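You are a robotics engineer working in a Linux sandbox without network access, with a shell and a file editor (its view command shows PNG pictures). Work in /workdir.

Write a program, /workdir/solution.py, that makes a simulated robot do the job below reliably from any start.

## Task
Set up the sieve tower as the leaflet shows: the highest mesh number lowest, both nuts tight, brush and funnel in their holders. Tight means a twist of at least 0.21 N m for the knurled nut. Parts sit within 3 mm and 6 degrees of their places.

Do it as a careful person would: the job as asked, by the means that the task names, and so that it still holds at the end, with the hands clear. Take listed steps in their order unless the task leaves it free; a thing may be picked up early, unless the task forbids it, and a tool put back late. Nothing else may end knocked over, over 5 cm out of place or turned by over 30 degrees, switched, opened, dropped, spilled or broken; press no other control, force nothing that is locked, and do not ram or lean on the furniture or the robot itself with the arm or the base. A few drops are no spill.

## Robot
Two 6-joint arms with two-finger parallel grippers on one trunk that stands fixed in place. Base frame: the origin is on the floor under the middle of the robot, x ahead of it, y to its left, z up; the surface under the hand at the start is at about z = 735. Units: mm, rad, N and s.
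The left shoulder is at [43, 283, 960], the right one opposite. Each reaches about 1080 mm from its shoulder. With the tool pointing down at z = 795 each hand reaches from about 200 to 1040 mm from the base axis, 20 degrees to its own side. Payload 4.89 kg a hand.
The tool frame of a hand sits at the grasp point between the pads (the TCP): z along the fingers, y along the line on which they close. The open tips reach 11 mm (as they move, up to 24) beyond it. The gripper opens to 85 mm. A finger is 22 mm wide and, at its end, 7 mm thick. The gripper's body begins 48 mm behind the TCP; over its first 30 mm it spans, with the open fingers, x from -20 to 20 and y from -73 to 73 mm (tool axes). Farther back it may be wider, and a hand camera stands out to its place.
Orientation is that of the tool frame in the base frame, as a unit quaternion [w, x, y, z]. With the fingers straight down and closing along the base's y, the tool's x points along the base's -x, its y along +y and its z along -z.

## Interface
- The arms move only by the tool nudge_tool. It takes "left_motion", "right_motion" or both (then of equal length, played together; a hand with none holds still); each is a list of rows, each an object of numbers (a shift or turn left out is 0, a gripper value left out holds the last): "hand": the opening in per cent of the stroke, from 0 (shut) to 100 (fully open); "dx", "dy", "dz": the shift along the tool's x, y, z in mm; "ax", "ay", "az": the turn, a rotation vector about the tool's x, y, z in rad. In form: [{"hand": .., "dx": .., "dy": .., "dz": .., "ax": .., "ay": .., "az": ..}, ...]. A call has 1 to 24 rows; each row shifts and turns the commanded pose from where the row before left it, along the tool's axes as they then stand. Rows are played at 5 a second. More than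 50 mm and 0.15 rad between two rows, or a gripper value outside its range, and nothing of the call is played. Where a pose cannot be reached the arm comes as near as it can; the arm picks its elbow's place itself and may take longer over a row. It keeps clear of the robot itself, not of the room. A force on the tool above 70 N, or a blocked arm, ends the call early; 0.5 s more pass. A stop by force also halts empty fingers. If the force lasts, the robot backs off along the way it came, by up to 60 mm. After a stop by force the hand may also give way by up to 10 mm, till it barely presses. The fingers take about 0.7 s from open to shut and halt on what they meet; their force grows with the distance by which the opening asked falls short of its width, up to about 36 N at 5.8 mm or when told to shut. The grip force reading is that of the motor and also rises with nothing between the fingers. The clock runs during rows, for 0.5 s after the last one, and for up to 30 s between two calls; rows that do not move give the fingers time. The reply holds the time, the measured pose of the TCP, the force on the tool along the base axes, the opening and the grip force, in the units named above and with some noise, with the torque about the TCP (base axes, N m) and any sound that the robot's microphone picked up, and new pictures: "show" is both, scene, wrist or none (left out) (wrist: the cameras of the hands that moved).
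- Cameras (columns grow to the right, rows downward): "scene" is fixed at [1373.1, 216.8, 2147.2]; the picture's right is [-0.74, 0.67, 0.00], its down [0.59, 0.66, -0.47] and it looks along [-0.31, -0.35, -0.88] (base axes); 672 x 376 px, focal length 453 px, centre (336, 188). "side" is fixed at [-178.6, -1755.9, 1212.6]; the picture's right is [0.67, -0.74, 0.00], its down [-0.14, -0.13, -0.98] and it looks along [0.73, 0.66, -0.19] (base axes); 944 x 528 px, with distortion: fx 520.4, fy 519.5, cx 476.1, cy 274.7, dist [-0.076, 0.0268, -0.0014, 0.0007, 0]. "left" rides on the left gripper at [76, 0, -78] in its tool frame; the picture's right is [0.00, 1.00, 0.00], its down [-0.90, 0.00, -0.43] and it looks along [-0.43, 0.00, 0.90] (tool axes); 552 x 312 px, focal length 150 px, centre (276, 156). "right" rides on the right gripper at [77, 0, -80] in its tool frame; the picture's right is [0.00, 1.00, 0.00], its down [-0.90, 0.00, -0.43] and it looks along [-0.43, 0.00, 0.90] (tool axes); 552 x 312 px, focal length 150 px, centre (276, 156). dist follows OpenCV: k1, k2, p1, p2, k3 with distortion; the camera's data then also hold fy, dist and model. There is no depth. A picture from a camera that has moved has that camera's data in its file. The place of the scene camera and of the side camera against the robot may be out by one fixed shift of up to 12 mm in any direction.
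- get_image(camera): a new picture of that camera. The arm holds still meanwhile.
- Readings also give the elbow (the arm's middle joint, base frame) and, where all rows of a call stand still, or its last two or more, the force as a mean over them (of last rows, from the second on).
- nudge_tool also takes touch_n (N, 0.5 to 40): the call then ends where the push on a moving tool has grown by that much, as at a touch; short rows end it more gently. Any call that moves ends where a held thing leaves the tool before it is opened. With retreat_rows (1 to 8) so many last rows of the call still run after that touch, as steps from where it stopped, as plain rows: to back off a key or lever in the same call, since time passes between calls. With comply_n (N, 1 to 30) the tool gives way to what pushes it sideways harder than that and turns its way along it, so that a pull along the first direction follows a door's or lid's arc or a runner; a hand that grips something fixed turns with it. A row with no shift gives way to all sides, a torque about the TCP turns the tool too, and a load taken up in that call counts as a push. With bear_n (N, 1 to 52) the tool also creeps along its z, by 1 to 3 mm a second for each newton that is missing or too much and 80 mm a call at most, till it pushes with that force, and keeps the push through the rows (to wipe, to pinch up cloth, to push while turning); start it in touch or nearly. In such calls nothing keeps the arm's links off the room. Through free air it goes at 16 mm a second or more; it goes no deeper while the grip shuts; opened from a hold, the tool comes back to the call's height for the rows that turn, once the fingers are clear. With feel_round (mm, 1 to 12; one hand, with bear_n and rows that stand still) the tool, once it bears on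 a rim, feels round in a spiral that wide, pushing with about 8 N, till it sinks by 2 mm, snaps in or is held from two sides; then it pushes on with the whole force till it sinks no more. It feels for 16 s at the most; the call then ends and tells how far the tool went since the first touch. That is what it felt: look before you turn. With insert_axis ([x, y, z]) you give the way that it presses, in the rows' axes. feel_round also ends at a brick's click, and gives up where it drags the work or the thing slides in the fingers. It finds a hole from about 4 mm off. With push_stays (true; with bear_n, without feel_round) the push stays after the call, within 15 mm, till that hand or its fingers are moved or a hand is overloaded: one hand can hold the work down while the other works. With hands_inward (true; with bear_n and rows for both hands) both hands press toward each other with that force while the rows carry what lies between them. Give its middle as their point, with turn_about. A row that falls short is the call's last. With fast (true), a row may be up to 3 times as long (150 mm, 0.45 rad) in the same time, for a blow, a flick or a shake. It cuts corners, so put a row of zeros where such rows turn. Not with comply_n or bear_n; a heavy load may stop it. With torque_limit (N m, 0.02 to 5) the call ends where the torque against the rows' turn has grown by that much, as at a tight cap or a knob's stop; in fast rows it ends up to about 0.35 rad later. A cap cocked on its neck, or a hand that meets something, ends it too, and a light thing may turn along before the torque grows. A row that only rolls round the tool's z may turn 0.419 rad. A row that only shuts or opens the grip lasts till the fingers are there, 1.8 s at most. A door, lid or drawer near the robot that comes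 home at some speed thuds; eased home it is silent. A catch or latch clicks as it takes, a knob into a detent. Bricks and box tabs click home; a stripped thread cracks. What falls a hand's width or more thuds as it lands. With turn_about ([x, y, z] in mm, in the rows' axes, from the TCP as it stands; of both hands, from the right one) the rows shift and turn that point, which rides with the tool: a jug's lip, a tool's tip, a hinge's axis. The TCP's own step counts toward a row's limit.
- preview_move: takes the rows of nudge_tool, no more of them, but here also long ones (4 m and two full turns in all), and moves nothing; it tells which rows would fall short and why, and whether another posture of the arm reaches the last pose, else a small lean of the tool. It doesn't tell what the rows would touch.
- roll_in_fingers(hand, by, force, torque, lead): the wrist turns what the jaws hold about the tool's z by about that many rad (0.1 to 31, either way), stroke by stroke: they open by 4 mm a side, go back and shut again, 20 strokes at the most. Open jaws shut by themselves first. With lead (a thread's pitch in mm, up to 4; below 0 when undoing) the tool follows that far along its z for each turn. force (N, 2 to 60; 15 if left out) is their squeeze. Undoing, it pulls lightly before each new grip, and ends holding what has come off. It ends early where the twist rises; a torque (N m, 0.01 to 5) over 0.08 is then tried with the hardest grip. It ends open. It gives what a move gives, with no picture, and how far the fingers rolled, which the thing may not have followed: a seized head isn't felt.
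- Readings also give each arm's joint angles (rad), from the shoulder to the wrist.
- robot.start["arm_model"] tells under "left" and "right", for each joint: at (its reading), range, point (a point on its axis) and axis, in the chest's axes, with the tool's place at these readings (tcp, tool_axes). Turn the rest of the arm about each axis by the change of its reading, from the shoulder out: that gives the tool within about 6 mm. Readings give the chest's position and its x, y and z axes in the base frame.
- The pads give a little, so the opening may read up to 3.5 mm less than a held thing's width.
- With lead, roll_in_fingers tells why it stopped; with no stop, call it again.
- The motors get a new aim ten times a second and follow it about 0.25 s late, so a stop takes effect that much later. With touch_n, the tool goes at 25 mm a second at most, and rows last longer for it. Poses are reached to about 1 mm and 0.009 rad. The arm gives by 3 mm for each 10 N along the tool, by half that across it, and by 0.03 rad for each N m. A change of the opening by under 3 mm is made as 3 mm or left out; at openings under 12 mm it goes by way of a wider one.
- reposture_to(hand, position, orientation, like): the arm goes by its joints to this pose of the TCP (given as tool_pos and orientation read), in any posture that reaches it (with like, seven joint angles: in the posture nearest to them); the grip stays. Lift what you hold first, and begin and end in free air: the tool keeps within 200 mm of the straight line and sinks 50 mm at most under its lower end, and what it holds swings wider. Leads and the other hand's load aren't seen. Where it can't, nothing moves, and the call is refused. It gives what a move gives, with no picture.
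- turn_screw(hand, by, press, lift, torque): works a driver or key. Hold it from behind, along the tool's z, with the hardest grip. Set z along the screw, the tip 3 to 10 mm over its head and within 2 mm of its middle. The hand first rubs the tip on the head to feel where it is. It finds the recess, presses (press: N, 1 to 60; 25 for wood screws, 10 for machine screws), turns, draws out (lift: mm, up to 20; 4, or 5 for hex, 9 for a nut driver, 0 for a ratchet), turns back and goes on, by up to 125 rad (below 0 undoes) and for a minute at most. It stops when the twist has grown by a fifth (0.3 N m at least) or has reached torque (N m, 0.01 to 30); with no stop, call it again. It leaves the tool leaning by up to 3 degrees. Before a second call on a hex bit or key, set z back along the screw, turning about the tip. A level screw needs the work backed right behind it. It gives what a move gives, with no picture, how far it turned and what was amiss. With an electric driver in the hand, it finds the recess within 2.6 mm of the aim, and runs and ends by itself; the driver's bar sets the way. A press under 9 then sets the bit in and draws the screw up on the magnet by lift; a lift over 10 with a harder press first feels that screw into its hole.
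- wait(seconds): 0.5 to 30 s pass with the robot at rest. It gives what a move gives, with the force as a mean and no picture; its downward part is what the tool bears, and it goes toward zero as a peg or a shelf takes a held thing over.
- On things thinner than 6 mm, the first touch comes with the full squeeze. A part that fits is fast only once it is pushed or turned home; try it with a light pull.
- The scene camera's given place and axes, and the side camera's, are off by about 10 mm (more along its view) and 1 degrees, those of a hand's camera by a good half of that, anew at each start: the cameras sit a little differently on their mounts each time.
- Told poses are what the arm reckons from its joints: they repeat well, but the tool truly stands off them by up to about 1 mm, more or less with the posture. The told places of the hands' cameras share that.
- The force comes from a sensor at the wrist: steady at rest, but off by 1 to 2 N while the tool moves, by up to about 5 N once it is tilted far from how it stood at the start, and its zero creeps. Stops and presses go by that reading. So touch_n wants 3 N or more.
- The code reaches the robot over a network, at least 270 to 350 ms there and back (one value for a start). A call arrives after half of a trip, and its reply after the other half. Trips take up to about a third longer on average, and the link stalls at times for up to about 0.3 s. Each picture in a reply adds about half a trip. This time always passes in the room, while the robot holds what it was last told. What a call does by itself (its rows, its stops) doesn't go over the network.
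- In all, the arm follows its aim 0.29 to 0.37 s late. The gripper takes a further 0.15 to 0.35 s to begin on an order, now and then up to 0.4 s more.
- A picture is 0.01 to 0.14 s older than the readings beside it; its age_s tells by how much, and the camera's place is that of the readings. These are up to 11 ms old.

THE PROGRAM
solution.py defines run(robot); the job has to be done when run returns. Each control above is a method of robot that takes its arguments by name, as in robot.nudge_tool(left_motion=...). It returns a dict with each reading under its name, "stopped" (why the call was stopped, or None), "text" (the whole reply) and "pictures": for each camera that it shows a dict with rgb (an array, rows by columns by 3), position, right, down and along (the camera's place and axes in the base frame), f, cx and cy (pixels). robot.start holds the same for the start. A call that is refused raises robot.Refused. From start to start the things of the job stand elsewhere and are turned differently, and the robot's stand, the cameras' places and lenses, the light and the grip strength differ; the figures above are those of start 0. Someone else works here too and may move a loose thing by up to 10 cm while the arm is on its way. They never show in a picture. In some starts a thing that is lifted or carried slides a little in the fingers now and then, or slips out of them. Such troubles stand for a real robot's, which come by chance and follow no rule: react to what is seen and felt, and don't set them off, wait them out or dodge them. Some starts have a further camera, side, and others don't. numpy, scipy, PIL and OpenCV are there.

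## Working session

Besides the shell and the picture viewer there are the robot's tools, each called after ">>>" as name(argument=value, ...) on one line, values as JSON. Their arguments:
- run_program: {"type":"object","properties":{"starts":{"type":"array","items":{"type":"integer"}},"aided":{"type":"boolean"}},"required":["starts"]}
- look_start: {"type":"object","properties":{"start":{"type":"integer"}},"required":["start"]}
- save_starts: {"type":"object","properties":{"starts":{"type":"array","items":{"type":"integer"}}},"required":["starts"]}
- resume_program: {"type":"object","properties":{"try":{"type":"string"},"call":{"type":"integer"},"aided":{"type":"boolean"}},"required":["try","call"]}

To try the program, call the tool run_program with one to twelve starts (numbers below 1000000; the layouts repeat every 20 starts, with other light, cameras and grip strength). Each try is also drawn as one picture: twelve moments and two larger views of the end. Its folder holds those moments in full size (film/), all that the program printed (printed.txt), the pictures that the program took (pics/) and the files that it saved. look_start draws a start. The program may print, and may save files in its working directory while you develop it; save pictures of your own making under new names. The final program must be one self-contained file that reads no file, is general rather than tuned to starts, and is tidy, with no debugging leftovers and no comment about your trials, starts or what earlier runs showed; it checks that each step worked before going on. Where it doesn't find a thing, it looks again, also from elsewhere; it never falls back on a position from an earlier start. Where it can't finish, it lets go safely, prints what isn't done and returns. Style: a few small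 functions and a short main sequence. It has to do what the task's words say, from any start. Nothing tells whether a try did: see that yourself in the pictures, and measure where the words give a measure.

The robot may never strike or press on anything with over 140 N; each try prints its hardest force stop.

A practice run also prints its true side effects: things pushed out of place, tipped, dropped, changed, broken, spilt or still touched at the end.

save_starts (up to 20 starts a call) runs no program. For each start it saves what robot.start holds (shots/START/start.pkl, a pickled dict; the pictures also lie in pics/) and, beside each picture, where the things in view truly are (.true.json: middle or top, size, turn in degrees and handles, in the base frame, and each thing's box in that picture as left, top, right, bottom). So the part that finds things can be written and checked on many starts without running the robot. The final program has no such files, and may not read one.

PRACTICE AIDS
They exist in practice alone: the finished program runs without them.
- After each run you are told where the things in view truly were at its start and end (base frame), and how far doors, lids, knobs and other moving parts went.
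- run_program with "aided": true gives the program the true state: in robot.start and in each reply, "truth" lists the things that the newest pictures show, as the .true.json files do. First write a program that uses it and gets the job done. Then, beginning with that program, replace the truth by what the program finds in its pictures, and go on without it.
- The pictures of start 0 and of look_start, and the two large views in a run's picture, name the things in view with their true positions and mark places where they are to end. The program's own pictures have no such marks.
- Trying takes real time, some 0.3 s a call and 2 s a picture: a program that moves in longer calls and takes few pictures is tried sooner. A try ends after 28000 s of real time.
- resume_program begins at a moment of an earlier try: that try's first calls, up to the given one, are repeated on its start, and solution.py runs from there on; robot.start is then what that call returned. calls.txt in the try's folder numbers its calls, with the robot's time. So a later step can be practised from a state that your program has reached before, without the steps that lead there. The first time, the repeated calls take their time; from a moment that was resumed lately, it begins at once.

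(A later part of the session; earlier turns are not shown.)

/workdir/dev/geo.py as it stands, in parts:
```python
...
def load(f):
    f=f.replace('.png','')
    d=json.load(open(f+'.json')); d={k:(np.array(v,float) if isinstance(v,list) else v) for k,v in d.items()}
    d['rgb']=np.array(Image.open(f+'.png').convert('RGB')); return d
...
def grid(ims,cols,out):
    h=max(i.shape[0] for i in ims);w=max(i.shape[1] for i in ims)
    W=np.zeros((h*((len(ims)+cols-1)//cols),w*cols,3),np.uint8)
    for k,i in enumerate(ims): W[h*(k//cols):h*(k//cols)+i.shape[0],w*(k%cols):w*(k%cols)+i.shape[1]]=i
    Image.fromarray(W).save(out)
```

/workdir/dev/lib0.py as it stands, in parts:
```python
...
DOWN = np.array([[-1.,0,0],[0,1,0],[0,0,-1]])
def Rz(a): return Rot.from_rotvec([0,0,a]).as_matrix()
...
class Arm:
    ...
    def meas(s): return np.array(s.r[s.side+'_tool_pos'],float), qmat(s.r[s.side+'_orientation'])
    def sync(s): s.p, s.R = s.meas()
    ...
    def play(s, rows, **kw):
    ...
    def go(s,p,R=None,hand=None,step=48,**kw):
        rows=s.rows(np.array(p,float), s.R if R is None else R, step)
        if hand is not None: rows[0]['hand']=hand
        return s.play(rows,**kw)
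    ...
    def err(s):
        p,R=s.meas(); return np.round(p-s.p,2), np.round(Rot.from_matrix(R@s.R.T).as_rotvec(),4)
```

View /workdir/v/b.png

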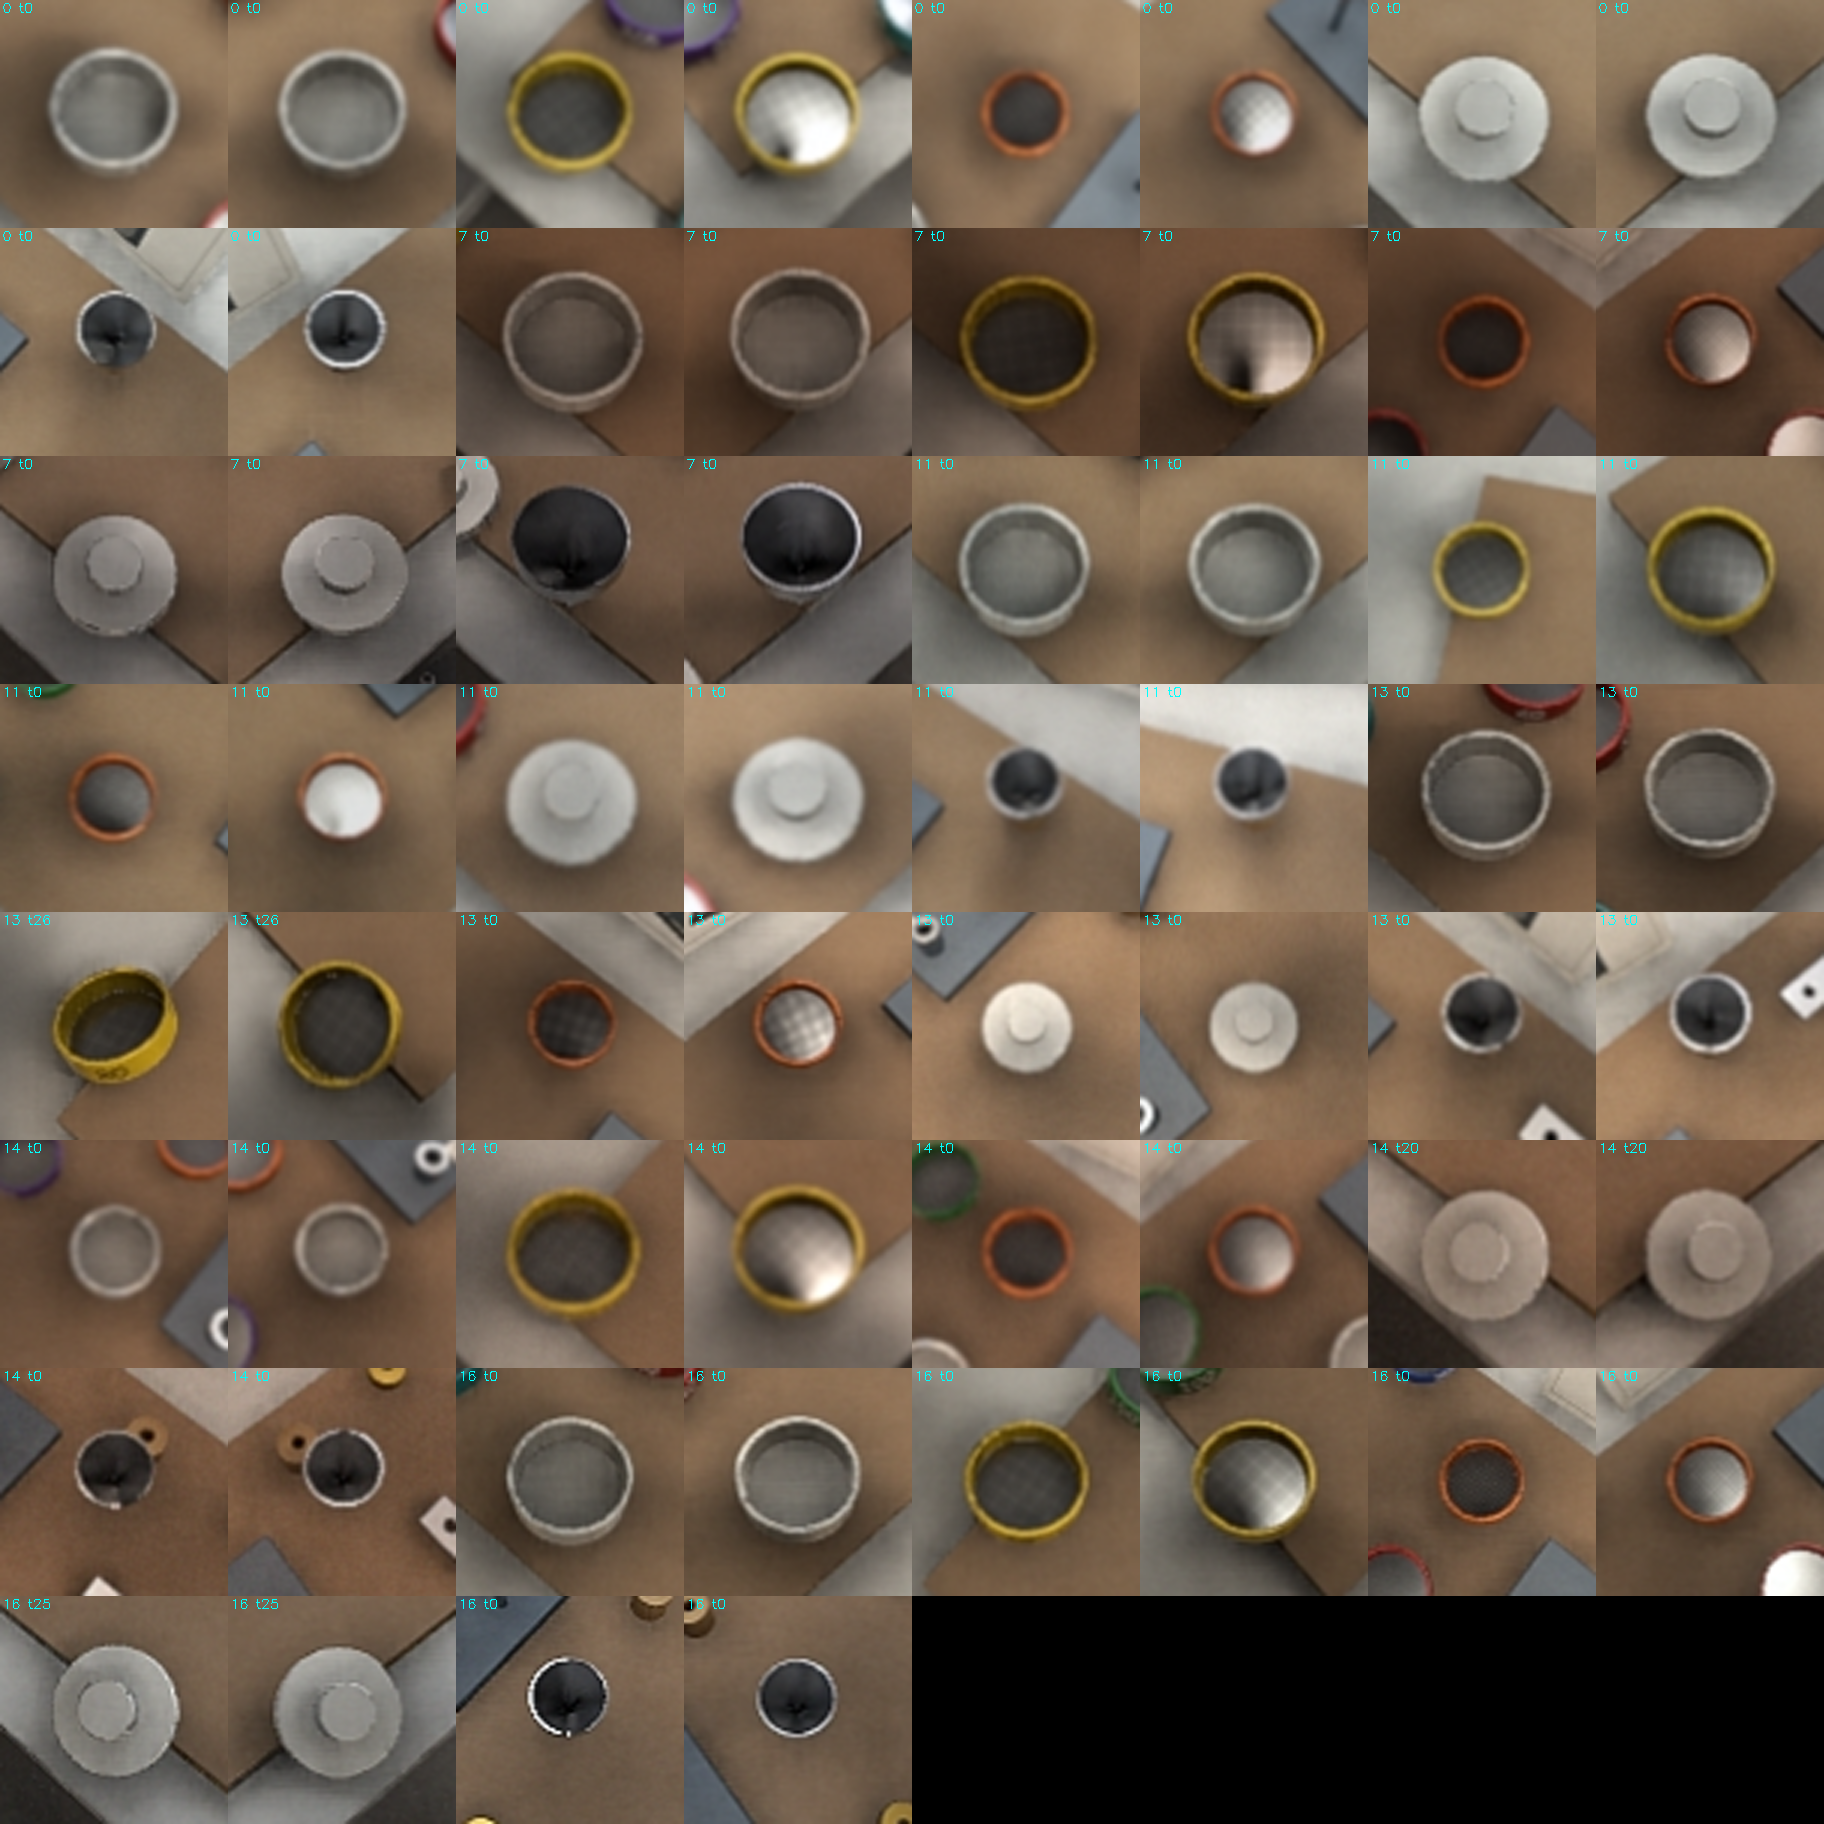

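View /workdir/v/a.png

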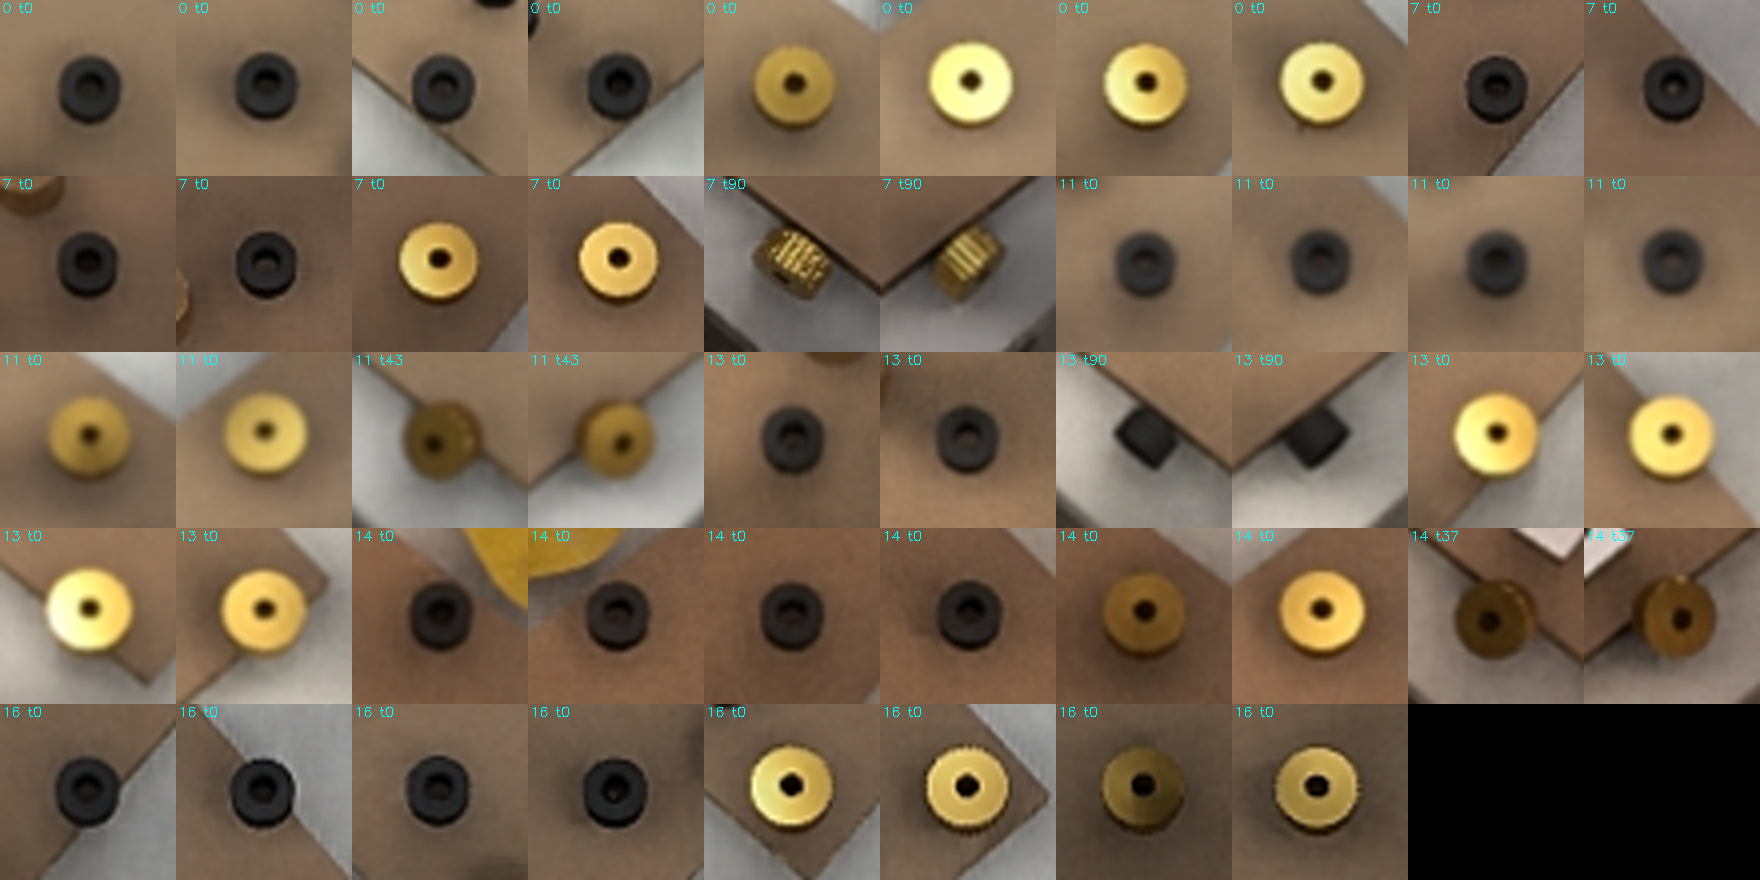

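```bash
cd /workdir
cat dev/lib0.py > solution.py; cat >> solution.py <<'EOF'
def F(A): return A.r[A.side+'_ft_force']
def st(A,tag): print(tag,A.meas()[0],'F',F(A),'M',A.r[A.side+'_moment'],'w',A.r[A.side+'_gripper_width'],'g',A.r[A.side+'_finger_force'],'t',A.r['clock'])
def run(robot):
    L,R=Arm(robot,'left'),Arm(robot,'right')
    for w in (100,85,70,50,30,15,0):
        R.go([600,-120,790],DOWN,hand=w); R.play([{'hand':w}]*3)
        R.go([600,-120,750],step=2,touch_n=4); st(R,f'touch {w}')
        R.r=robot.wait(seconds=.5); st(R,'   ')
    R.go([600,-120,1000],hand=100); R.go([600,-300,1000])
    for x in (820,560):
        L.go([x,400,900],DOWN)
        for y in range(430,500,6):
            r=L.go([x,y,900],step=2)
            if r['stopped'] or abs(L.err()[0][1])>2: st(L,'wall'); print(L.r['left_joint angles']); break
        L.go([x,380,900])
EOF
```

```text
(no output)
```

>>> run_program(starts=[0], aided=true)

```text
start 0: the program ran to its end; ended at 94 s after 43 calls; force stops 0; side effects: none; picture: runs/007_start0/film.png
truly, at the start (base frame, mm): catch pan middle [591.0, 222.0, 759.0], turned -100.0 degrees; purple sieve middle [614.0, 416.0, 757.0], turned -74.0 degrees; blue sieve middle [812.0, 398.0, 757.0], turned 78.0 degrees; teal sieve middle [531.0, 309.0, 757.0], turned 26.0 degrees; green sieve middle [720.0, 423.0, 757.0], turned 54.0 degrees; yellow sieve middle [528.0, 408.0, 757.0], turned 78.0 degrees; orange sieve middle [715.0, 207.0, 757.0], turned -117.0 degrees; red sieve middle [579.0, 128.0, 757.0], turned 108.0 degrees; sieve lid middle [536.0, -101.0, 758.0], turned -88.0 degrees; clamp bar middle [660.0, -202.0, 752.0], turned -86.0 degrees; rubber buffer middle [583.0, -239.0, 753.0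], turned 88.0 degrees; rubber buffer middle [535.0, -252.0, 753.0], turned -16.0 degrees; sieve brush middle [730.0, -257.0, 795.0], turned -90.0 degrees; powder funnel middle [803.0, -102.0, 780.0], turned -90.0 degrees; knurled nut middle [805.0, -259.0, 753.0], turned 167.0 degrees; knurled nut middle [600.0, -315.0, 753.0], turned 116.0 degrees
truly, at the end (base frame, mm): catch pan middle [591.0, 222.0, 759.0], turned -100.0 degrees; purple sieve middle [614.0, 416.0, 757.0], turned -74.0 degrees; blue sieve middle [812.0, 398.0, 757.0], turned 78.0 degrees; teal sieve middle [531.0, 309.0, 757.0], turned 26.0 degrees; green sieve middle [720.0, 423.0, 757.0], turned 54.0 degrees; yellow sieve middle [528.0, 408.0, 757.0], turned 78.0 degrees; orange sieve middle [715.0, 207.0, 757.0], turned -117.0 degrees; red sieve middle [579.0, 128.0, 757.0], turned 108.0 degrees; sieve lid middle [536.0, -101.0, 758.0], turned -88.0 degrees; clamp bar middle [660.0, -202.0, 752.0], turned -86.0 degrees; rubber buffer middle [583.0, -239.0, 753.0], turned 88.0 degrees; rubber buffer middle [535.0, -252.0, 753.0], turned -15.0 degrees; sieve brush middle [730.0, -257.0, 795.0], turned -90.0 degrees; powder funnel middle [803.0, -102.0, 780.0], turned -90.0 degrees; knurled nut middle [805.0, -259.0, 753.0], turned 167.0 degrees; knurled nut middle [600.0, -315.0, 753.0], turned 116.0 degrees
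 w 85.2 g 0.0 t 9.8
STOP stopped in row 16 (right hand): the force on the tool changed by as much as was asked; the commanded pose now lies on the row's line, as far along as the tool got
touch 85 [ 599.6 -120.3  762.1] F [0.3, 0.1, 1.2] M [-0.03, 0.01, 0.04] w 72.4 g 0.2 t 17.6
    [ 599.6 -120.3  762.1] F [0.3, 0.0, 0.8] M [0.0, 0.04, 0.02] w 72.4 g 0.2 t 19.0
STOP stopped in row 15 (right hand): the force on the tool changed by as much as was asked; the commanded pose now lies on the row's line, as far along as the tool got
touch 70 [ 599.9 -120.1  765.8] F [0.4, 0.3, 1.9] M [-0.04, 0.04, 0.01] w 59.1 g 0.3 t 26.4
    [ 599.9 -120.1  765.8] F [0.4, -0.2, 1.4] M [0.02, 0.07, 0.02] w 59.1 g 0.1 t 27.7
STOP stopped in row 13 (right hand): the force on the tool changed by as much as was asked; the commanded pose now lies on the row's line, as far along as the tool got
touch 50 [ 600.1 -120.4  769.1] F [0.1, 0.5, 1.2] M [-0.06, -0.01, 0.03] w 42.4 g 0.0 t 34.8
    [ 600.  -120.4  769. ] F [-0.1, 0.5, 0.6] M [-0.05, 0.0, 0.03] w 42.4 g 0.1 t 36.2
STOP stopped in row 12 (right hand): the force on the tool changed by as much as was asked; the commanded pose now lies on the row's line, as far along as the tool got
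touch 30 [ 600.5 -119.6  770.7] F [0.2, 0.6, 0.3] M [-0.08, -0.01, 0.02] w 25.2 g 0.1 t 43.2
    [ 600.5 -119.6  770.7] F [-0.1, 0.7, 0.4] M [-0.1, -0.01, 0.02] w 25.2 g 0.0 t 44.6
STOP stopped in row 12 (right hand): the force on the tool changed by as much as was asked; the commanded pose now lies on the row's line, as far along as the tool got
touch 15 [ 599.1 -120.4  771. ] F [0.2, 1.4, 1.2] M [-0.21, 0.03, 0.02] w 12.3 g 0.2 t 51.5
    [ 599.1 -120.4  771. ] F [0.2, 1.5, 0.6] M [-0.22, 0.04, 0.02] w 12.3 g 0.0 t 52.9
STOP stopped in row 13 (right hand): the force on the tool changed by as much as was asked; the commanded pose now lies on the row's line, as far along as the tool got
touch 0 [ 600.2 -119.4  770.6] F [1.0, 1.1, 1.2] M [-0.14, 0.11, 0.03] w 0.0 g 25.8 t 59.8
    [ 600.2 -119.4  770.6] F [0.9, 0.8, 0.3] M [-0.11, 0.13, 0.02] w 0.0 g 26.8 t 61.2
wall [820.  435.6 900.3] F [0.0, -0.3, -0.4] M [0.06, 0.0, 0.0] w 85.2 g 0.1 t 74.8
[-0.199, 0.723, 0.0, 1.204, 1.927, 1.571, -0.206]
STOP stopped in row 3 (left hand): the arm was blocked (forearm on something outside); the commanded pose is now the measured one
wall [560.9 441.7 899.5] F [0.1, 0.6, 0.2] M [-0.09, 0.02, 0.02] w 85.2 g 0.1 t 92.2
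[-0.312, 0.169, 0.0, 2.053, 2.22, 1.573, -0.321]
```

```bash
cd /workdir
cat dev/lib0.py > solution.py; cat >> solution.py <<'EOF'
LOG=[]
def F(A): return A.r[A.side+'_ft_force']
def st(A,tag): print(tag,A.meas()[0],'F',F(A),'w',A.r[A.side+'_gripper_width'],'g',A.r[A.side+'_finger_force'])
def snap(A,tag):
    c=A.robot.get_image(camera=A.side)
    LOG.append(dict(tag=tag,side=A.side,pic=c['pictures'][A.side],truth=c.get('truth'),p=A.meas()[0],R=A.meas()[1],w=A.r[A.side+'_gripper_width']))
    pickle.dump(LOG,open('log.pkl','wb')); return c['truth']
def find(T,n,near=None):
    T=T['things'] if isinstance(T,dict) else T
    T=[t for t in T if t['name']==n]
    return min(T,key=lambda t:0 if near is None else np.linalg.norm(np.array(t['centre'])-near)) if T else None
def run(robot):
    L,R=Arm(robot,'left'),Arm(robot,'right'); T=robot.start['truth']; B=np.array([728.5,47.6,0])
    R.go([550,-300,1050],DOWN)
    z0=763
    for n in ['catch pan']+[c+' sieve' for c in 'purple blue teal green yellow orange red'.split()]+['sieve lid']:
        t=find(T,n); c=np.array(t['centre']); A=L; yaw=-.8
        if n=='sieve lid': L.go([550,300,1050],DOWN); A=R; yaw=.8
        gz={'catch pan':777,'sieve lid':783}.get(n,773)
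        A.go([*A.p[:2],985]); A.go([c[0],c[1],985],Rz(yaw)@DOWN,hand=90 if n!='sieve lid' else 55); A.go([c[0],c[1],gz+15]); A.go([c[0],c[1],gz],step=5,touch_n=6)
        A.play([{'hand':0}]); st(A,n+' grip'); A.go([c[0],c[1],gz+40]); snap(A,n+' held')
        A.go([c[0],c[1],1000]); A.go(B+[0,0,1000]); A.go(B+[0,0,z0+gz-747+14]); snap(A,n+' over')
        r=A.go(B+[0,0,z0+gz-747-10],step=2,touch_n=5); st(A,' touch'); z=A.meas()[0][2]
        r=A.play([{}]*4,bear_n=10); st(A,' bear'); A.sync()
        A.play([{'hand':90 if n!='sieve lid' else 55}]); A.go([*A.p[:2],A.p[2]+50]); tt=find(snap(A,n+' set'),n); print('  ',tt['centre'],tt['tilt'],tt['foot_top_z']); z0=tt['foot_top_z'][1]-3
    R.go([*R.p[:2],1000])
EOF
```

```text
(no output)
```

>>> run_program(starts=[0], aided=true)

```text
start 0: the program ran to its end; ended at 257 s after 147 calls; force stops 1, the hardest at 89 N; side effects: none; picture: runs/008_start0/film.png
truly, at the start (base frame, mm): catch pan middle [591.0, 222.0, 759.0], turned -100.0 degrees; purple sieve middle [614.0, 416.0, 757.0], turned -74.0 degrees; blue sieve middle [812.0, 398.0, 757.0], turned 78.0 degrees; teal sieve middle [531.0, 309.0, 757.0], turned 26.0 degrees; green sieve middle [720.0, 423.0, 757.0], turned 54.0 degrees; yellow sieve middle [528.0, 408.0, 757.0], turned 78.0 degrees; orange sieve middle [715.0, 207.0, 757.0], turned -117.0 degrees; red sieve middle [579.0, 128.0, 757.0], turned 108.0 degrees; sieve lid middle [536.0, -101.0, 758.0], turned -88.0 degrees; clamp bar middle [660.0, -202.0, 752.0], turned -86.0 degrees; rubber buffer middle [583.0, -239.0, 753.0], turned 88.0 degrees; rubber buffer middle [535.0, -252.0, 753.0], turned -16.0 degrees; sieve brush middle [730.0, -257.0, 795.0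], turned -90.0 degrees; powder funnel middle [803.0, -102.0, 780.0], turned -90.0 degrees; knurled nut middle [805.0, -259.0, 753.0], turned 167.0 degrees; knurled nut middle [600.0, -315.0, 753.0], turned 116.0 degrees
truly, at the end (base frame, mm): catch pan middle [780.0, 8.0, 776.0], turned -101.0 degrees; purple sieve middle [706.0, 288.0, 757.0], turned -52.0 degrees; blue sieve middle [868.0, 353.0, 757.0], turned 76.0 degrees; teal sieve middle [585.0, 276.0, 757.0], turned 23.0 degrees; green sieve middle [785.0, 401.0, 757.0], turned 34.0 degrees; yellow sieve middle [553.0, 377.0, 745.0], turned 38.0 degrees; orange sieve middle [763.0, 166.0, 757.0], turned -119.0 degrees; red sieve middle [624.0, 93.0, 757.0], turned 105.0 degrees; sieve lid middle [571.0, -134.0, 758.0], turned -91.0 degrees; clamp bar middle [689.0, -240.0, 752.0], turned -89.0 degrees; rubber buffer middle [610.0, -274.0, 753.0], turned 85.0 degrees; rubber buffer middle [562.0, -285.0, 753.0], turned -18.0 degrees; sieve brush middle [756.0, -300.0, 795.0], turned -93.0 degrees; powder funnel middle [837.0, -149.0, 780.0], turned -93.0 degrees; knurled nut middle [831.0, -304.0, 753.0], turned 165.0 degrees; knurled nut middle [624.0, -351.0, 753.0], turned 113.0 degrees
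3 856. ] F [-3.7, 3.9, 3.1] w 0.0 g 29.0
   [852.0, 345.0, 757.0] 0 [747.0, 767.0]
teal sieve grip [532.8 309.9 773.8] F [0.4, -0.2, 0.8] w 0.0 g 24.9
STOP stopped in row 11 (left hand): the force on the tool changed by as much as was asked; the commanded pose now lies on the row's line, as far along as the tool got
 touch [728.4  47.1 787.3] F [0.3, 0.0, 0.7] w 0.0 g 26.1
 bear [728.4  47.1 787.3] F [-3.2, 1.8, 10.8] w 0.0 g 25.7
   [570.0, 264.0, 757.0] 0 [747.0, 767.0]
green sieve grip [720.5 423.5 769.6] F [0.0, 0.6, 0.5] w 0.0 g 29.3
STOP stopped in row 9 (left hand): the force on the tool changed by as much as was asked; the commanded pose now lies on the row's line, as far along as the tool got
 touch [729.2  48.2 787.4] F [-0.1, 0.2, 0.9] w 0.0 g 29.6
 bear [729.2  48.3 787.4] F [-3.2, 2.3, 10.9] w 0.0 g 29.3
   [768.0, 392.0, 757.0] 0 [747.0, 767.0]
yellow sieve grip [528.2 407.7 770.1] F [-0.1, 0.3, 0.1] w 0.0 g 28.6
STOP stopped in row 9 (left hand): the force on the tool changed by as much as was asked; the commanded pose now lies on the row's line, as far along as the tool got
 touch [728.3  47.4 787.1] F [-0.1, 0.3, 1.4] w 0.0 g 28.9
 bear [728.2  47.4 787.1] F [-3.4, 2.0, 10.8] w 0.0 g 29.1
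   [553.0, 377.0, 745.0] 0 [735.0, 755.0]
orange sieve grip [714.1 207.1 771. ] F [-0.8, 0.6, 4.9] w 0.0 g 25.9
STOP stopped in row 1 (left hand): the held thing left the tool; the commanded pose is now the measured one
STOP stopped in row 5 (left hand): the force on the tool changed by as much as was asked; the commanded pose now lies on the row's line, as far along as the tool got
 touch [729.3  47.7 787.3] F [-0.2, 0.2, 0.9] w 0.0 g 26.4
 bear [729.2  47.7 787.3] F [0.5, -0.8, 10.0] w 0.0 g 27.0
   [763.0, 166.0, 757.0] 0 [747.0, 767.0]
red sieve grip [578.5 128.3 771.1] F [0.1, 1.2, 6.0] w 0.0 g 25.9
STOP stopped in row 1 (left hand): the held thing left the tool; the commanded pose is now the measured one
STOP stopped in row 11 (left hand): the force on the tool changed by as much as was asked; the commanded pose now lies on the row's line, as far along as the tool got
 touch [728.4  48.  787.1] F [0.3, 0.1, 1.1] w 0.0 g 29.1
 bear [728.5  48.  787.1] F [-3.1, 1.6, 10.7] w 0.0 g 26.1
   [624.0, 93.0, 757.0] 0 [747.0, 767.0]
sieve lid grip [ 536.5 -100.   782.8] F [0.2, 0.3, 0.8] w 0.0 g 29.1
 touch [729.5  48.2 790.2] F [-0.2, 0.6, 0.6] w 0.0 g 28.9
 bear [729.6  48.4 786.7] F [-0.3, 1.1, 10.6] w 0.0 g 28.9
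   [571.0, -134.0, 758.0] 0 [747.0, 770.0]
```

```bash
cd /workdir; head -22 runs/008_start0/printed.txt | cut -c1-170; python3 -c "
import sys; sys.path.insert(0,'dev')
from geo import *
L=pickle.load(open('runs/008_start0/log.pkl','rb'))
print([(l['tag'],l['p']) for l in L[:6]])
grid([l['pic']['rgb'][::-1,::-1] for l in L[:6]],3,'v/a.png')
"
```

```text
catch pan grip [590.9 222.4 777. ] F [-0.1, 0.0, 0.7] w 58.8 g 35.4
STOP stopped in row 7 (left hand): the force on the tool changed by as much as was asked; the commanded pose now lies on the row's line, as far along as the tool got
 touch [728.3  47.7 798.3] F [-1.0, 0.2, 0.5] w 58.8 g 36.0
 bear [727.4  47.4 796.4] F [-7.2, 2.4, 9.7] w 58.8 g 35.6
   [727.0, 48.0, 778.0] 4 [763.0, 793.0]
purple sieve grip [615.  415.7 768.5] F [0.2, -0.6, 0.6] w 58.8 g 35.1
STOP stopped in row 4 (left hand): the held thing left the tool; the commanded pose is now the measured one
STOP stopped in row 4 (left hand): the force on the tool changed by as much as was asked; the commanded pose now lies on the row's line, as far along as the tool got
 touch [727.1  48.8 826.4] F [-1.7, 2.4, -1.3] w 0.0 g 28.1
 bear [727.5  48.4 820.1] F [-5.6, 4.8, 3.9] w 0.0 g 28.9
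   [691.0, 278.0, 757.0] 0 [747.0, 767.0]
STOP stopped in row 3 (left hand): the force on the tool changed by as much as was asked; the commanded pose now lies on the row's line, as far along as the tool got
blue sieve grip [815.6 397.2 780.1] F [0.3, 0.1, 1.5] w 0.0 g 26.1
STOP stopped in row 1 (left hand): the held thing left the tool; the commanded pose is now the measured one
STOP stopped in row 5 (left hand): the force on the tool passed its limit at 89 N (the readings are from after the stop); the commanded pose is now the measured one
STOP stopped in row 5 (left hand): the force on the tool changed by as much as was asked; the commanded pose now lies on the row's line, as far along as the tool got
 touch [727.5  48.5 863.8] F [-0.2, -0.2, 0.6] w 0.0 g 29.2
 bear [726.7  48.3 856. ] F [-3.7, 3.9, 3.1] w 0.0 g 29.0
   [852.0, 345.0, 757.0] 0 [747.0, 767.0]
teal sieve grip [532.8 309.9 773.8] F [0.4, -0.2, 0.8] w 0.0 g 24.9
STOP stopped in row 11 (left hand): the force on the tool changed by as much as was asked; the commanded pose now lies on the row's line, as far along as the tool got
 touch [728.4  47.1 787.3] F [0.3, 0.0, 0.7] w 0.0 g 26.1
[('catch pan held', array([590.4, 221.9, 816.9])), ('catch pan over', array([729. ,  47.6, 807.9])), ('catch pan set', array([728.3,  47.4, 842.5])), ('purple sieve held', array([615.2, 416. , 807.8])), ('purple sieve over', array([727.8,  49.7, 829.7])), ('purple sieve set', array([727. ,  48.2, 866.4]))]
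```

View /workdir/v/a.png

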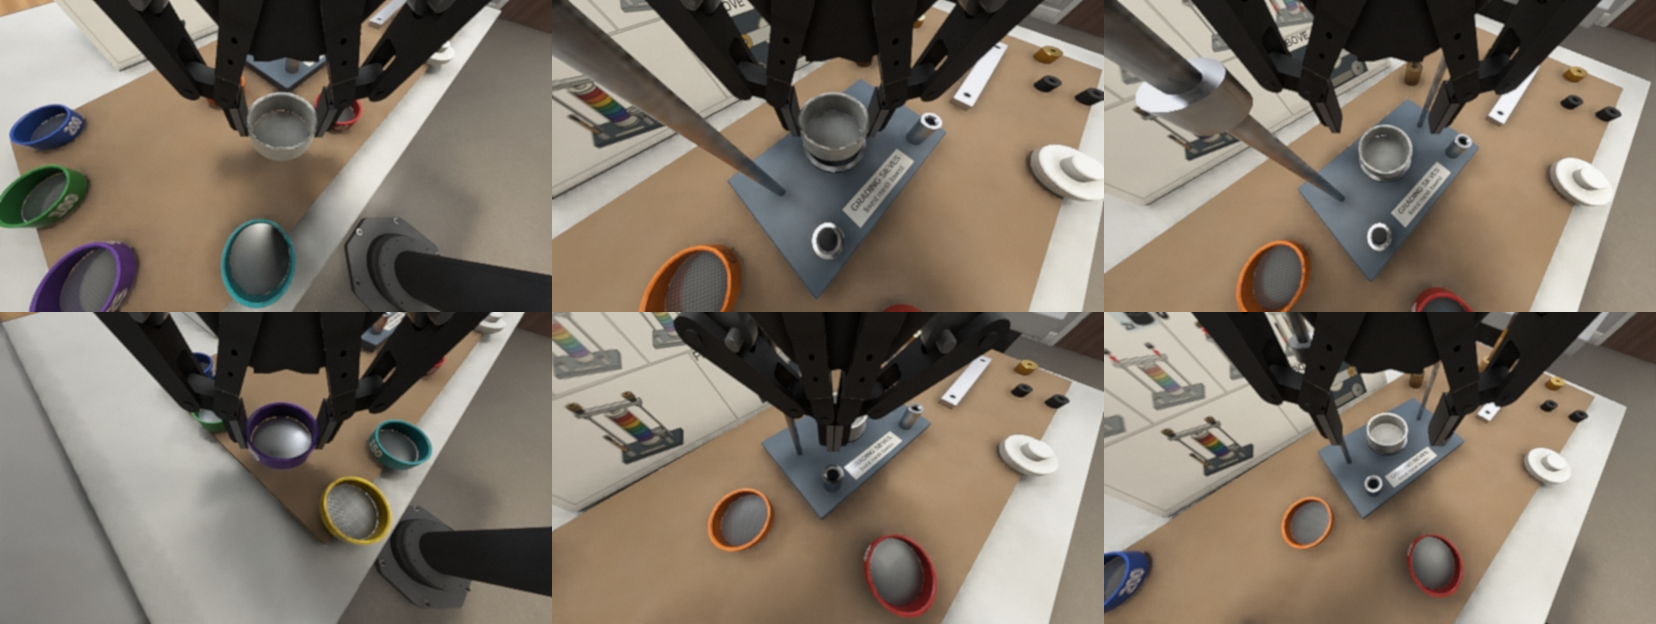

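```bash
cd /workdir
cat dev/lib0.py > solution.py; cat >> solution.py <<'EOF'
LOG=[]
class Lost(Exception): pass
def F(A): return A.r[A.side+'_ft_force']
def st(A,tag): print(tag,A.meas()[0],'F',F(A),'w',A.r[A.side+'_gripper_width'],'g',A.r[A.side+'_finger_force'])
def snap(A,tag):
    c=A.robot.get_image(camera=A.side)
    LOG.append(dict(tag=tag,side=A.side,pic=c['pictures'][A.side],truth=c.get('truth'),p=A.meas()[0],R=A.meas()[1],w=A.r[A.side+'_gripper_width']))
    pickle.dump(LOG,open('log.pkl','wb')); return c['truth']
def find(T,n,near=None):
    T=T['things'] if isinstance(T,dict) else T
    T=[t for t in T if t['name']==n]
    return min(T,key=lambda t:0 if near is None else np.linalg.norm(np.array(t['centre'])-near)) if T else None
def go(A,*a,**k):
    if A.go(*a,**k)['stopped']: raise Lost
def run(robot):
    L,R=Arm(robot,'left'),Arm(robot,'right'); T=robot.start['truth']; B=np.array(find(T,'sieve brush')['centre'])+[-1.5,304.6,-795]
    R.go([550,-300,1050],DOWN)
    z0=763
    for n in ['catch pan']+[c+' sieve' for c in 'purple blue teal green yellow orange red'.split()]+['sieve lid']:
      for attempt in range(3):
       try:
        A=L; yaw=-.8
        if n=='sieve lid': L.go([550,300,1050],DOWN); A=R; yaw=.8
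        t=find(T,n); c=np.array(t['centre'])
        gz={'catch pan':777,'sieve lid':783}.get(n,773)
        A.go([*A.p[:2],985]); A.go([c[0],c[1],985],Rz(yaw)@DOWN,hand=90 if n!='sieve lid' else 55)
        t=find(snap(A,n+' look'),n); c=np.array(t['centre']); A.go([c[0],c[1],985])
        A.go([c[0],c[1],gz+15]); A.go([c[0],c[1],gz],step=5,touch_n=6)
        A.play([{'hand':0}]); st(A,n+' grip'); go(A,[c[0],c[1],gz+40])
        go(A,[c[0],c[1],1000]); go(A,B+[0,0,1000]); go(A,B+[0,0,z0+gz-747+14]); t=find(snap(A,n+' over'),n); print('  over',t['centre']-A.meas()[0],t['tilt'])
        r=A.go(B+[0,0,z0+gz-747-10],step=2,touch_n=4); st(A,' touch')
        r=A.play([{}]*2,bear_n=10,feel_round=3); st(A,' feel'); print([l for l in r['text'].split('\n') if not l.startswith(('left_','right_','chest'))]); A.sync()
        A.play([{'hand':90 if n!='sieve lid' else 55}]); A.go([*A.p[:2],A.p[2]+50]); tt=find(snap(A,n+' set'),n); print('  ',tt['centre'],tt['tilt'],tt['foot_top_z']); z0=tt['foot_top_z'][1]-3
        break
       except Lost: print('lost',A.p)
    R.go([*R.p[:2],1000])
EOF
```

```text
(no output)
```

>>> run_program(starts=[4], aided=true)

```text
start 4: the program ran to its end; ended at 369 s after 156 calls; force stops 0; side effects: none; picture: runs/009_start4/film.png
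truly, at the start (base frame, mm): catch pan middle [399.0, 215.0, 759.0], turned -78.0 degrees; purple sieve middle [476.0, 300.0, 757.0], turned -76.0 degrees; blue sieve middle [580.0, 349.0, 757.0], turned -17.0 degrees; teal sieve middle [380.0, 300.0, 757.0], turned -85.0 degrees; green sieve middle [476.0, 392.0, 757.0], turned -76.0 degrees; yellow sieve middle [386.0, 379.0, 757.0], turned 5.0 degrees; orange sieve middle [572.0, 208.0, 757.0], turned -85.0 degrees; red sieve middle [372.0, 120.0, 757.0], turned -80.0 degrees; sieve lid middle [326.0, -53.0, 758.0], turned -67.0 degrees; clamp bar middle [456.0, -145.0, 752.0], turned -162.0 degrees; rubber buffer middle [379.0, -295.0, 753.0], turned 13.0 degrees; rubber buffer middle [582.0, -168.0, 753.0], turned 59.0 degrees; sieve brush middle [530.0, -257.0, 795.0], turned -90.0 degrees; powder funnel middle [603.0, -102.0, 780.0], turned -90.0 degrees; knurled nut middle [557.0, -302.0, 753.0], turned 133.0 degrees; knurled nut middle [365.0, -230.0, 753.0], turned 0.0 degrees
truly, at the end (base frame, mm): catch pan middle [526.0, 47.0, 776.0], turned -56.0 degrees; purple sieve middle [558.0, 279.0, 757.0], turned -74.0 degrees; blue sieve middle [527.0, 47.0, 794.0], turned -6.0 degrees; teal sieve middle [528.0, 47.0, 809.0], turned -80.0 degrees; green sieve middle [528.0, 46.0, 824.0], turned -67.0 degrees; yellow sieve middle [529.0, 46.0, 838.0], turned 5.0 degrees; orange sieve middle [529.0, 46.0, 853.0], turned -86.0 degrees; red sieve middle [529.0, 46.0, 868.0], turned -80.0 degrees; sieve lid middle [529.0, 45.0, 885.0], turned -68.0 degrees; clamp bar middle [456.0, -145.0, 752.0], turned -162.0 degrees; rubber buffer middle [379.0, -295.0, 753.0], turned 13.0 degrees; rubber buffer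 middle [582.0, -168.0, 753.0], turned 59.0 degrees; sieve brush middle [530.0, -257.0, 795.0], turned -90.0 degrees; powder funnel middle [603.0, -102.0, 780.0], turned -90.0 degrees; knurled nut middle [557.0, -302.0, 753.0], turned 133.0 degrees; knurled nut middle [365.0, -230.0, 753.0], turned 0.0 degrees
.3, 7.6] w 58.9 g 34.7
['clock: 188.9', "left joints allow a turn about the tool's z of: [2.618, -3.316]", 'the left tool went since the first touch: [0.7, -1.8, -2.8]']
   [530.0, 46.0, 826.0] 6 [812.0, 840.0]
yellow sieve grip [391.6 379.8 770.2] F [-0.1, 1.1, 0.1] w 58.0 g 34.3
  over [ -1.2   1.8 -13.3] 0
STOP stopped in row 11 (left hand): the force on the tool changed by as much as was asked; the commanded pose now lies on the row's line, as far along as the tool got
 touch [528.2  46.1 855.5] F [-1.1, 0.9, -0.7] w 58.0 g 34.3
 feel [530.1  47.3 852.5] F [-3.2, 2.8, 7.7] w 58.0 g 35.3
['clock: 235.2', "left joints allow a turn about the tool's z of: [2.618, -3.316]", 'the left tool went since the first touch: [2.2, 1.2, -0.3]']
   [529.0, 49.0, 839.0] 0 [829.0, 849.0]
orange sieve grip [574.9 206.8 769.4] F [-0.1, 1.4, 0.6] w 58.4 g 34.3
  over [ -0.8   2.4 -12.4] 0
STOP stopped in row 10 (left hand): the force on the tool changed by as much as was asked; the commanded pose now lies on the row's line, as far along as the tool got
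 touch [528.9  47.4 867.3] F [-0.8, 0.4, 1.1] w 58.4 g 34.6
 feel [531.4  47.8 867.3] F [-1.5, 2.4, 5.8] w 58.4 g 34.7
['clock: 278.3', "left joints allow a turn about the tool's z of: [2.618, -3.316]", 'the left tool went since the first touch: [2.2, 0.3, 0.1]']
   [529.0, 50.0, 854.0] 0 [844.0, 864.0]
red sieve grip [370.  116.5 770.6] F [-0.5, 0.8, 0.2] w 58.9 g 34.3
  over [ -0.4   1.7 -13.9] 0
STOP stopped in row 11 (left hand): the force on the tool changed by as much as was asked; the commanded pose now lies on the row's line, as far along as the tool got
 touch [528.9  47.3 882.5] F [-0.4, 0.8, 1.7] w 58.9 g 34.7
 feel [529.   44.9 880.7] F [-0.1, 0.9, 5.4] w 58.4 g 34.0
['clock: 319.7', "left joints allow a turn about the tool's z of: [2.618, -3.316]", 'the left tool went since the first touch: [0.1, -2.4, -1.9]']
   [528.0, 46.0, 869.0] 0 [859.0, 879.0]
sieve lid grip [326.9 -52.2 784.2] F [-0.2, -0.4, 2.5] w 26.0 g 34.9
  over [ -0.4   0.1 -25.9] 0
STOP stopped in row 10 (right hand): the force on the tool changed by as much as was asked; the commanded pose now lies on the row's line, as far along as the tool got
 touch [528.8  48.  910.4] F [0.0, 0.1, 0.1] w 26.0 g 34.5
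 feel [529.6  44.9 910.5] F [1.3, 1.0, 7.1] w 26.0 g 34.4
['clock: 364.0', "right joints allow a turn about the tool's z of: [3.142, -2.793]", 'the right tool went since the first touch: [0.6, -3.3, 0.1]']
   [529.0, 45.0, 885.0] 0 [873.0, 896.0]
```

```bash
cd /workdir; head -42 runs/009_start4/printed.txt | grep -v "force on the tool changed" | sed 's/"[a-z]* joints allow[^"]*",//' | cut -c1-170; python3 -c "
import sys; sys.path.insert(0,'dev')
from geo import *
L=pickle.load(open('runs/009_start4/log.pkl','rb'))
L=[l for l in L if 'look' not in l['tag']]
print([l['tag'] for l in L])
grid([cv2.resize(l['pic']['rgb'][::-1,::-1][60:210,201:351],None,fx=2.4,fy=2.4,interpolation=cv2.INTER_CUBIC) for l in L[:4]+L[-6:]],5,'v/a.png')
"
```

```text
catch pan grip [399.1 215.2 777.3] F [0.3, 0.0, 0.7] w 58.9 g 34.4
  over [  0.4   0.4 -18.1] 0
 touch [528.   47.8 798.1] F [-1.0, 0.4, -0.1] w 58.9 g 34.6
STOP stopped in row 2 (left hand): it sank and bears again, or is held from two sides; the commanded pose is now the measured one
 feel [524.7  47.6 794. ] F [0.5, 1.0, 0.3] w 58.9 g 34.3
['clock: 29.3',  'the left tool went since the first touch: [-2.9, 0.0, -3.8]', 'stopped in row 2 (left hand): it sank and bears again, or is held from two sides; the com
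   [525.0, 48.0, 776.0] 0 [764.0, 789.0]
purple sieve grip [475.9 299.4 773.3] F [0.2, 1.0, -0.7] w 0.0 g 25.2
  over [ 29.4 231.9 -69.6] 0
 touch [529.   47.4 802.7] F [0.0, 0.3, 0.3] w 0.0 g 25.8
 feel [528.1  47.  792.7] F [0.1, -0.6, 8.4] w 0.0 g 25.0
['clock: 74.3',  'the left tool went since the first touch: [-1.0, 0.0, 0.0]']
   [558.0, 279.0, 757.0] 0 [747.0, 767.0]
blue sieve grip [577.9 350.2 769.6] F [-0.3, 0.9, 0.2] w 58.9 g 34.5
  over [  1.1  -0.9 -10.5] 3
 touch [525.9  49.  805.3] F [-2.9, -0.4, 2.9] w 58.9 g 33.0
STOP stopped in row 2 (left hand): it sank and bears again, or is held from two sides; the commanded pose is now the measured one
 feel [523.8  47.3 803.9] F [0.9, 2.1, 1.4] w 58.9 g 33.2
['clock: 109.6',  'the left tool went since the first touch: [-1.9, -1.6, -1.7]', 'stopped in row 2 (left hand): it sank and bears again, or is held from two sides; the c
   [525.0, 47.0, 794.0] 0 [784.0, 804.0]
teal sieve grip [379.7 299.5 772.5] F [0.1, 0.8, 0.2] w 58.0 g 34.4
  over [  0.5   0.3 -15.4] 0
 touch [527.8  47.7 826.2] F [-0.4, 0.0, 0.4] w 57.3 g 31.8
STOP stopped in row 2 (left hand): it sank and bears again, or is held from two sides; the commanded pose is now the measured one
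 feel [521.7  47.8 824.8] F [-0.1, 0.2, 0.1] w 57.3 g 31.3
['clock: 144.6',  'the left tool went since the first touch: [-4.8, 0.3, 0.5]', 'stopped in row 2 (left hand): it sank and bears again, or is held from two sides; the com
   [526.0, 47.0, 809.0] 0 [799.0, 819.0]
green sieve grip [476.7 391.  772.4] F [-0.4, 0.1, 0.4] w 58.9 g 34.7
  over [ -0.4   1.3 -15.6] 0
 touch [529.6  46.8 844.3] F [-0.4, 0.5, 0.4] w 58.9 g 35.1
 feel [531.2  45.1 841.1] F [-2.1, 3.3, 7.6] w 58.9 g 34.7
['clock: 188.9',  'the left tool went since the first touch: [0.7, -1.8, -2.8]']
   [530.0, 46.0, 826.0] 6 [812.0, 840.0]
yellow sieve grip [391.6 379.8 770.2] F [-0.1, 1.1, 0.1] w 58.0 g 34.3
  over [ -1.2   1.8 -13.3] 0
 touch [528.2  46.1 855.5] F [-1.1, 0.9, -0.7] w 58.0 g 34.3
 feel [530.1  47.3 852.5] F [-3.2, 2.8, 7.7] w 58.0 g 35.3
['catch pan over', 'catch pan set', 'purple sieve over', 'purple sieve set', 'blue sieve over', 'blue sieve set', 'teal sieve over', 'teal sieve set', 'green sieve over', 'green sieve set', 'yellow sieve over', 'yellow sieve set', 'orange sieve over', 'orange sieve set', 'red sieve over', 'red sieve set', 'sieve lid over', 'sieve lid set']
```

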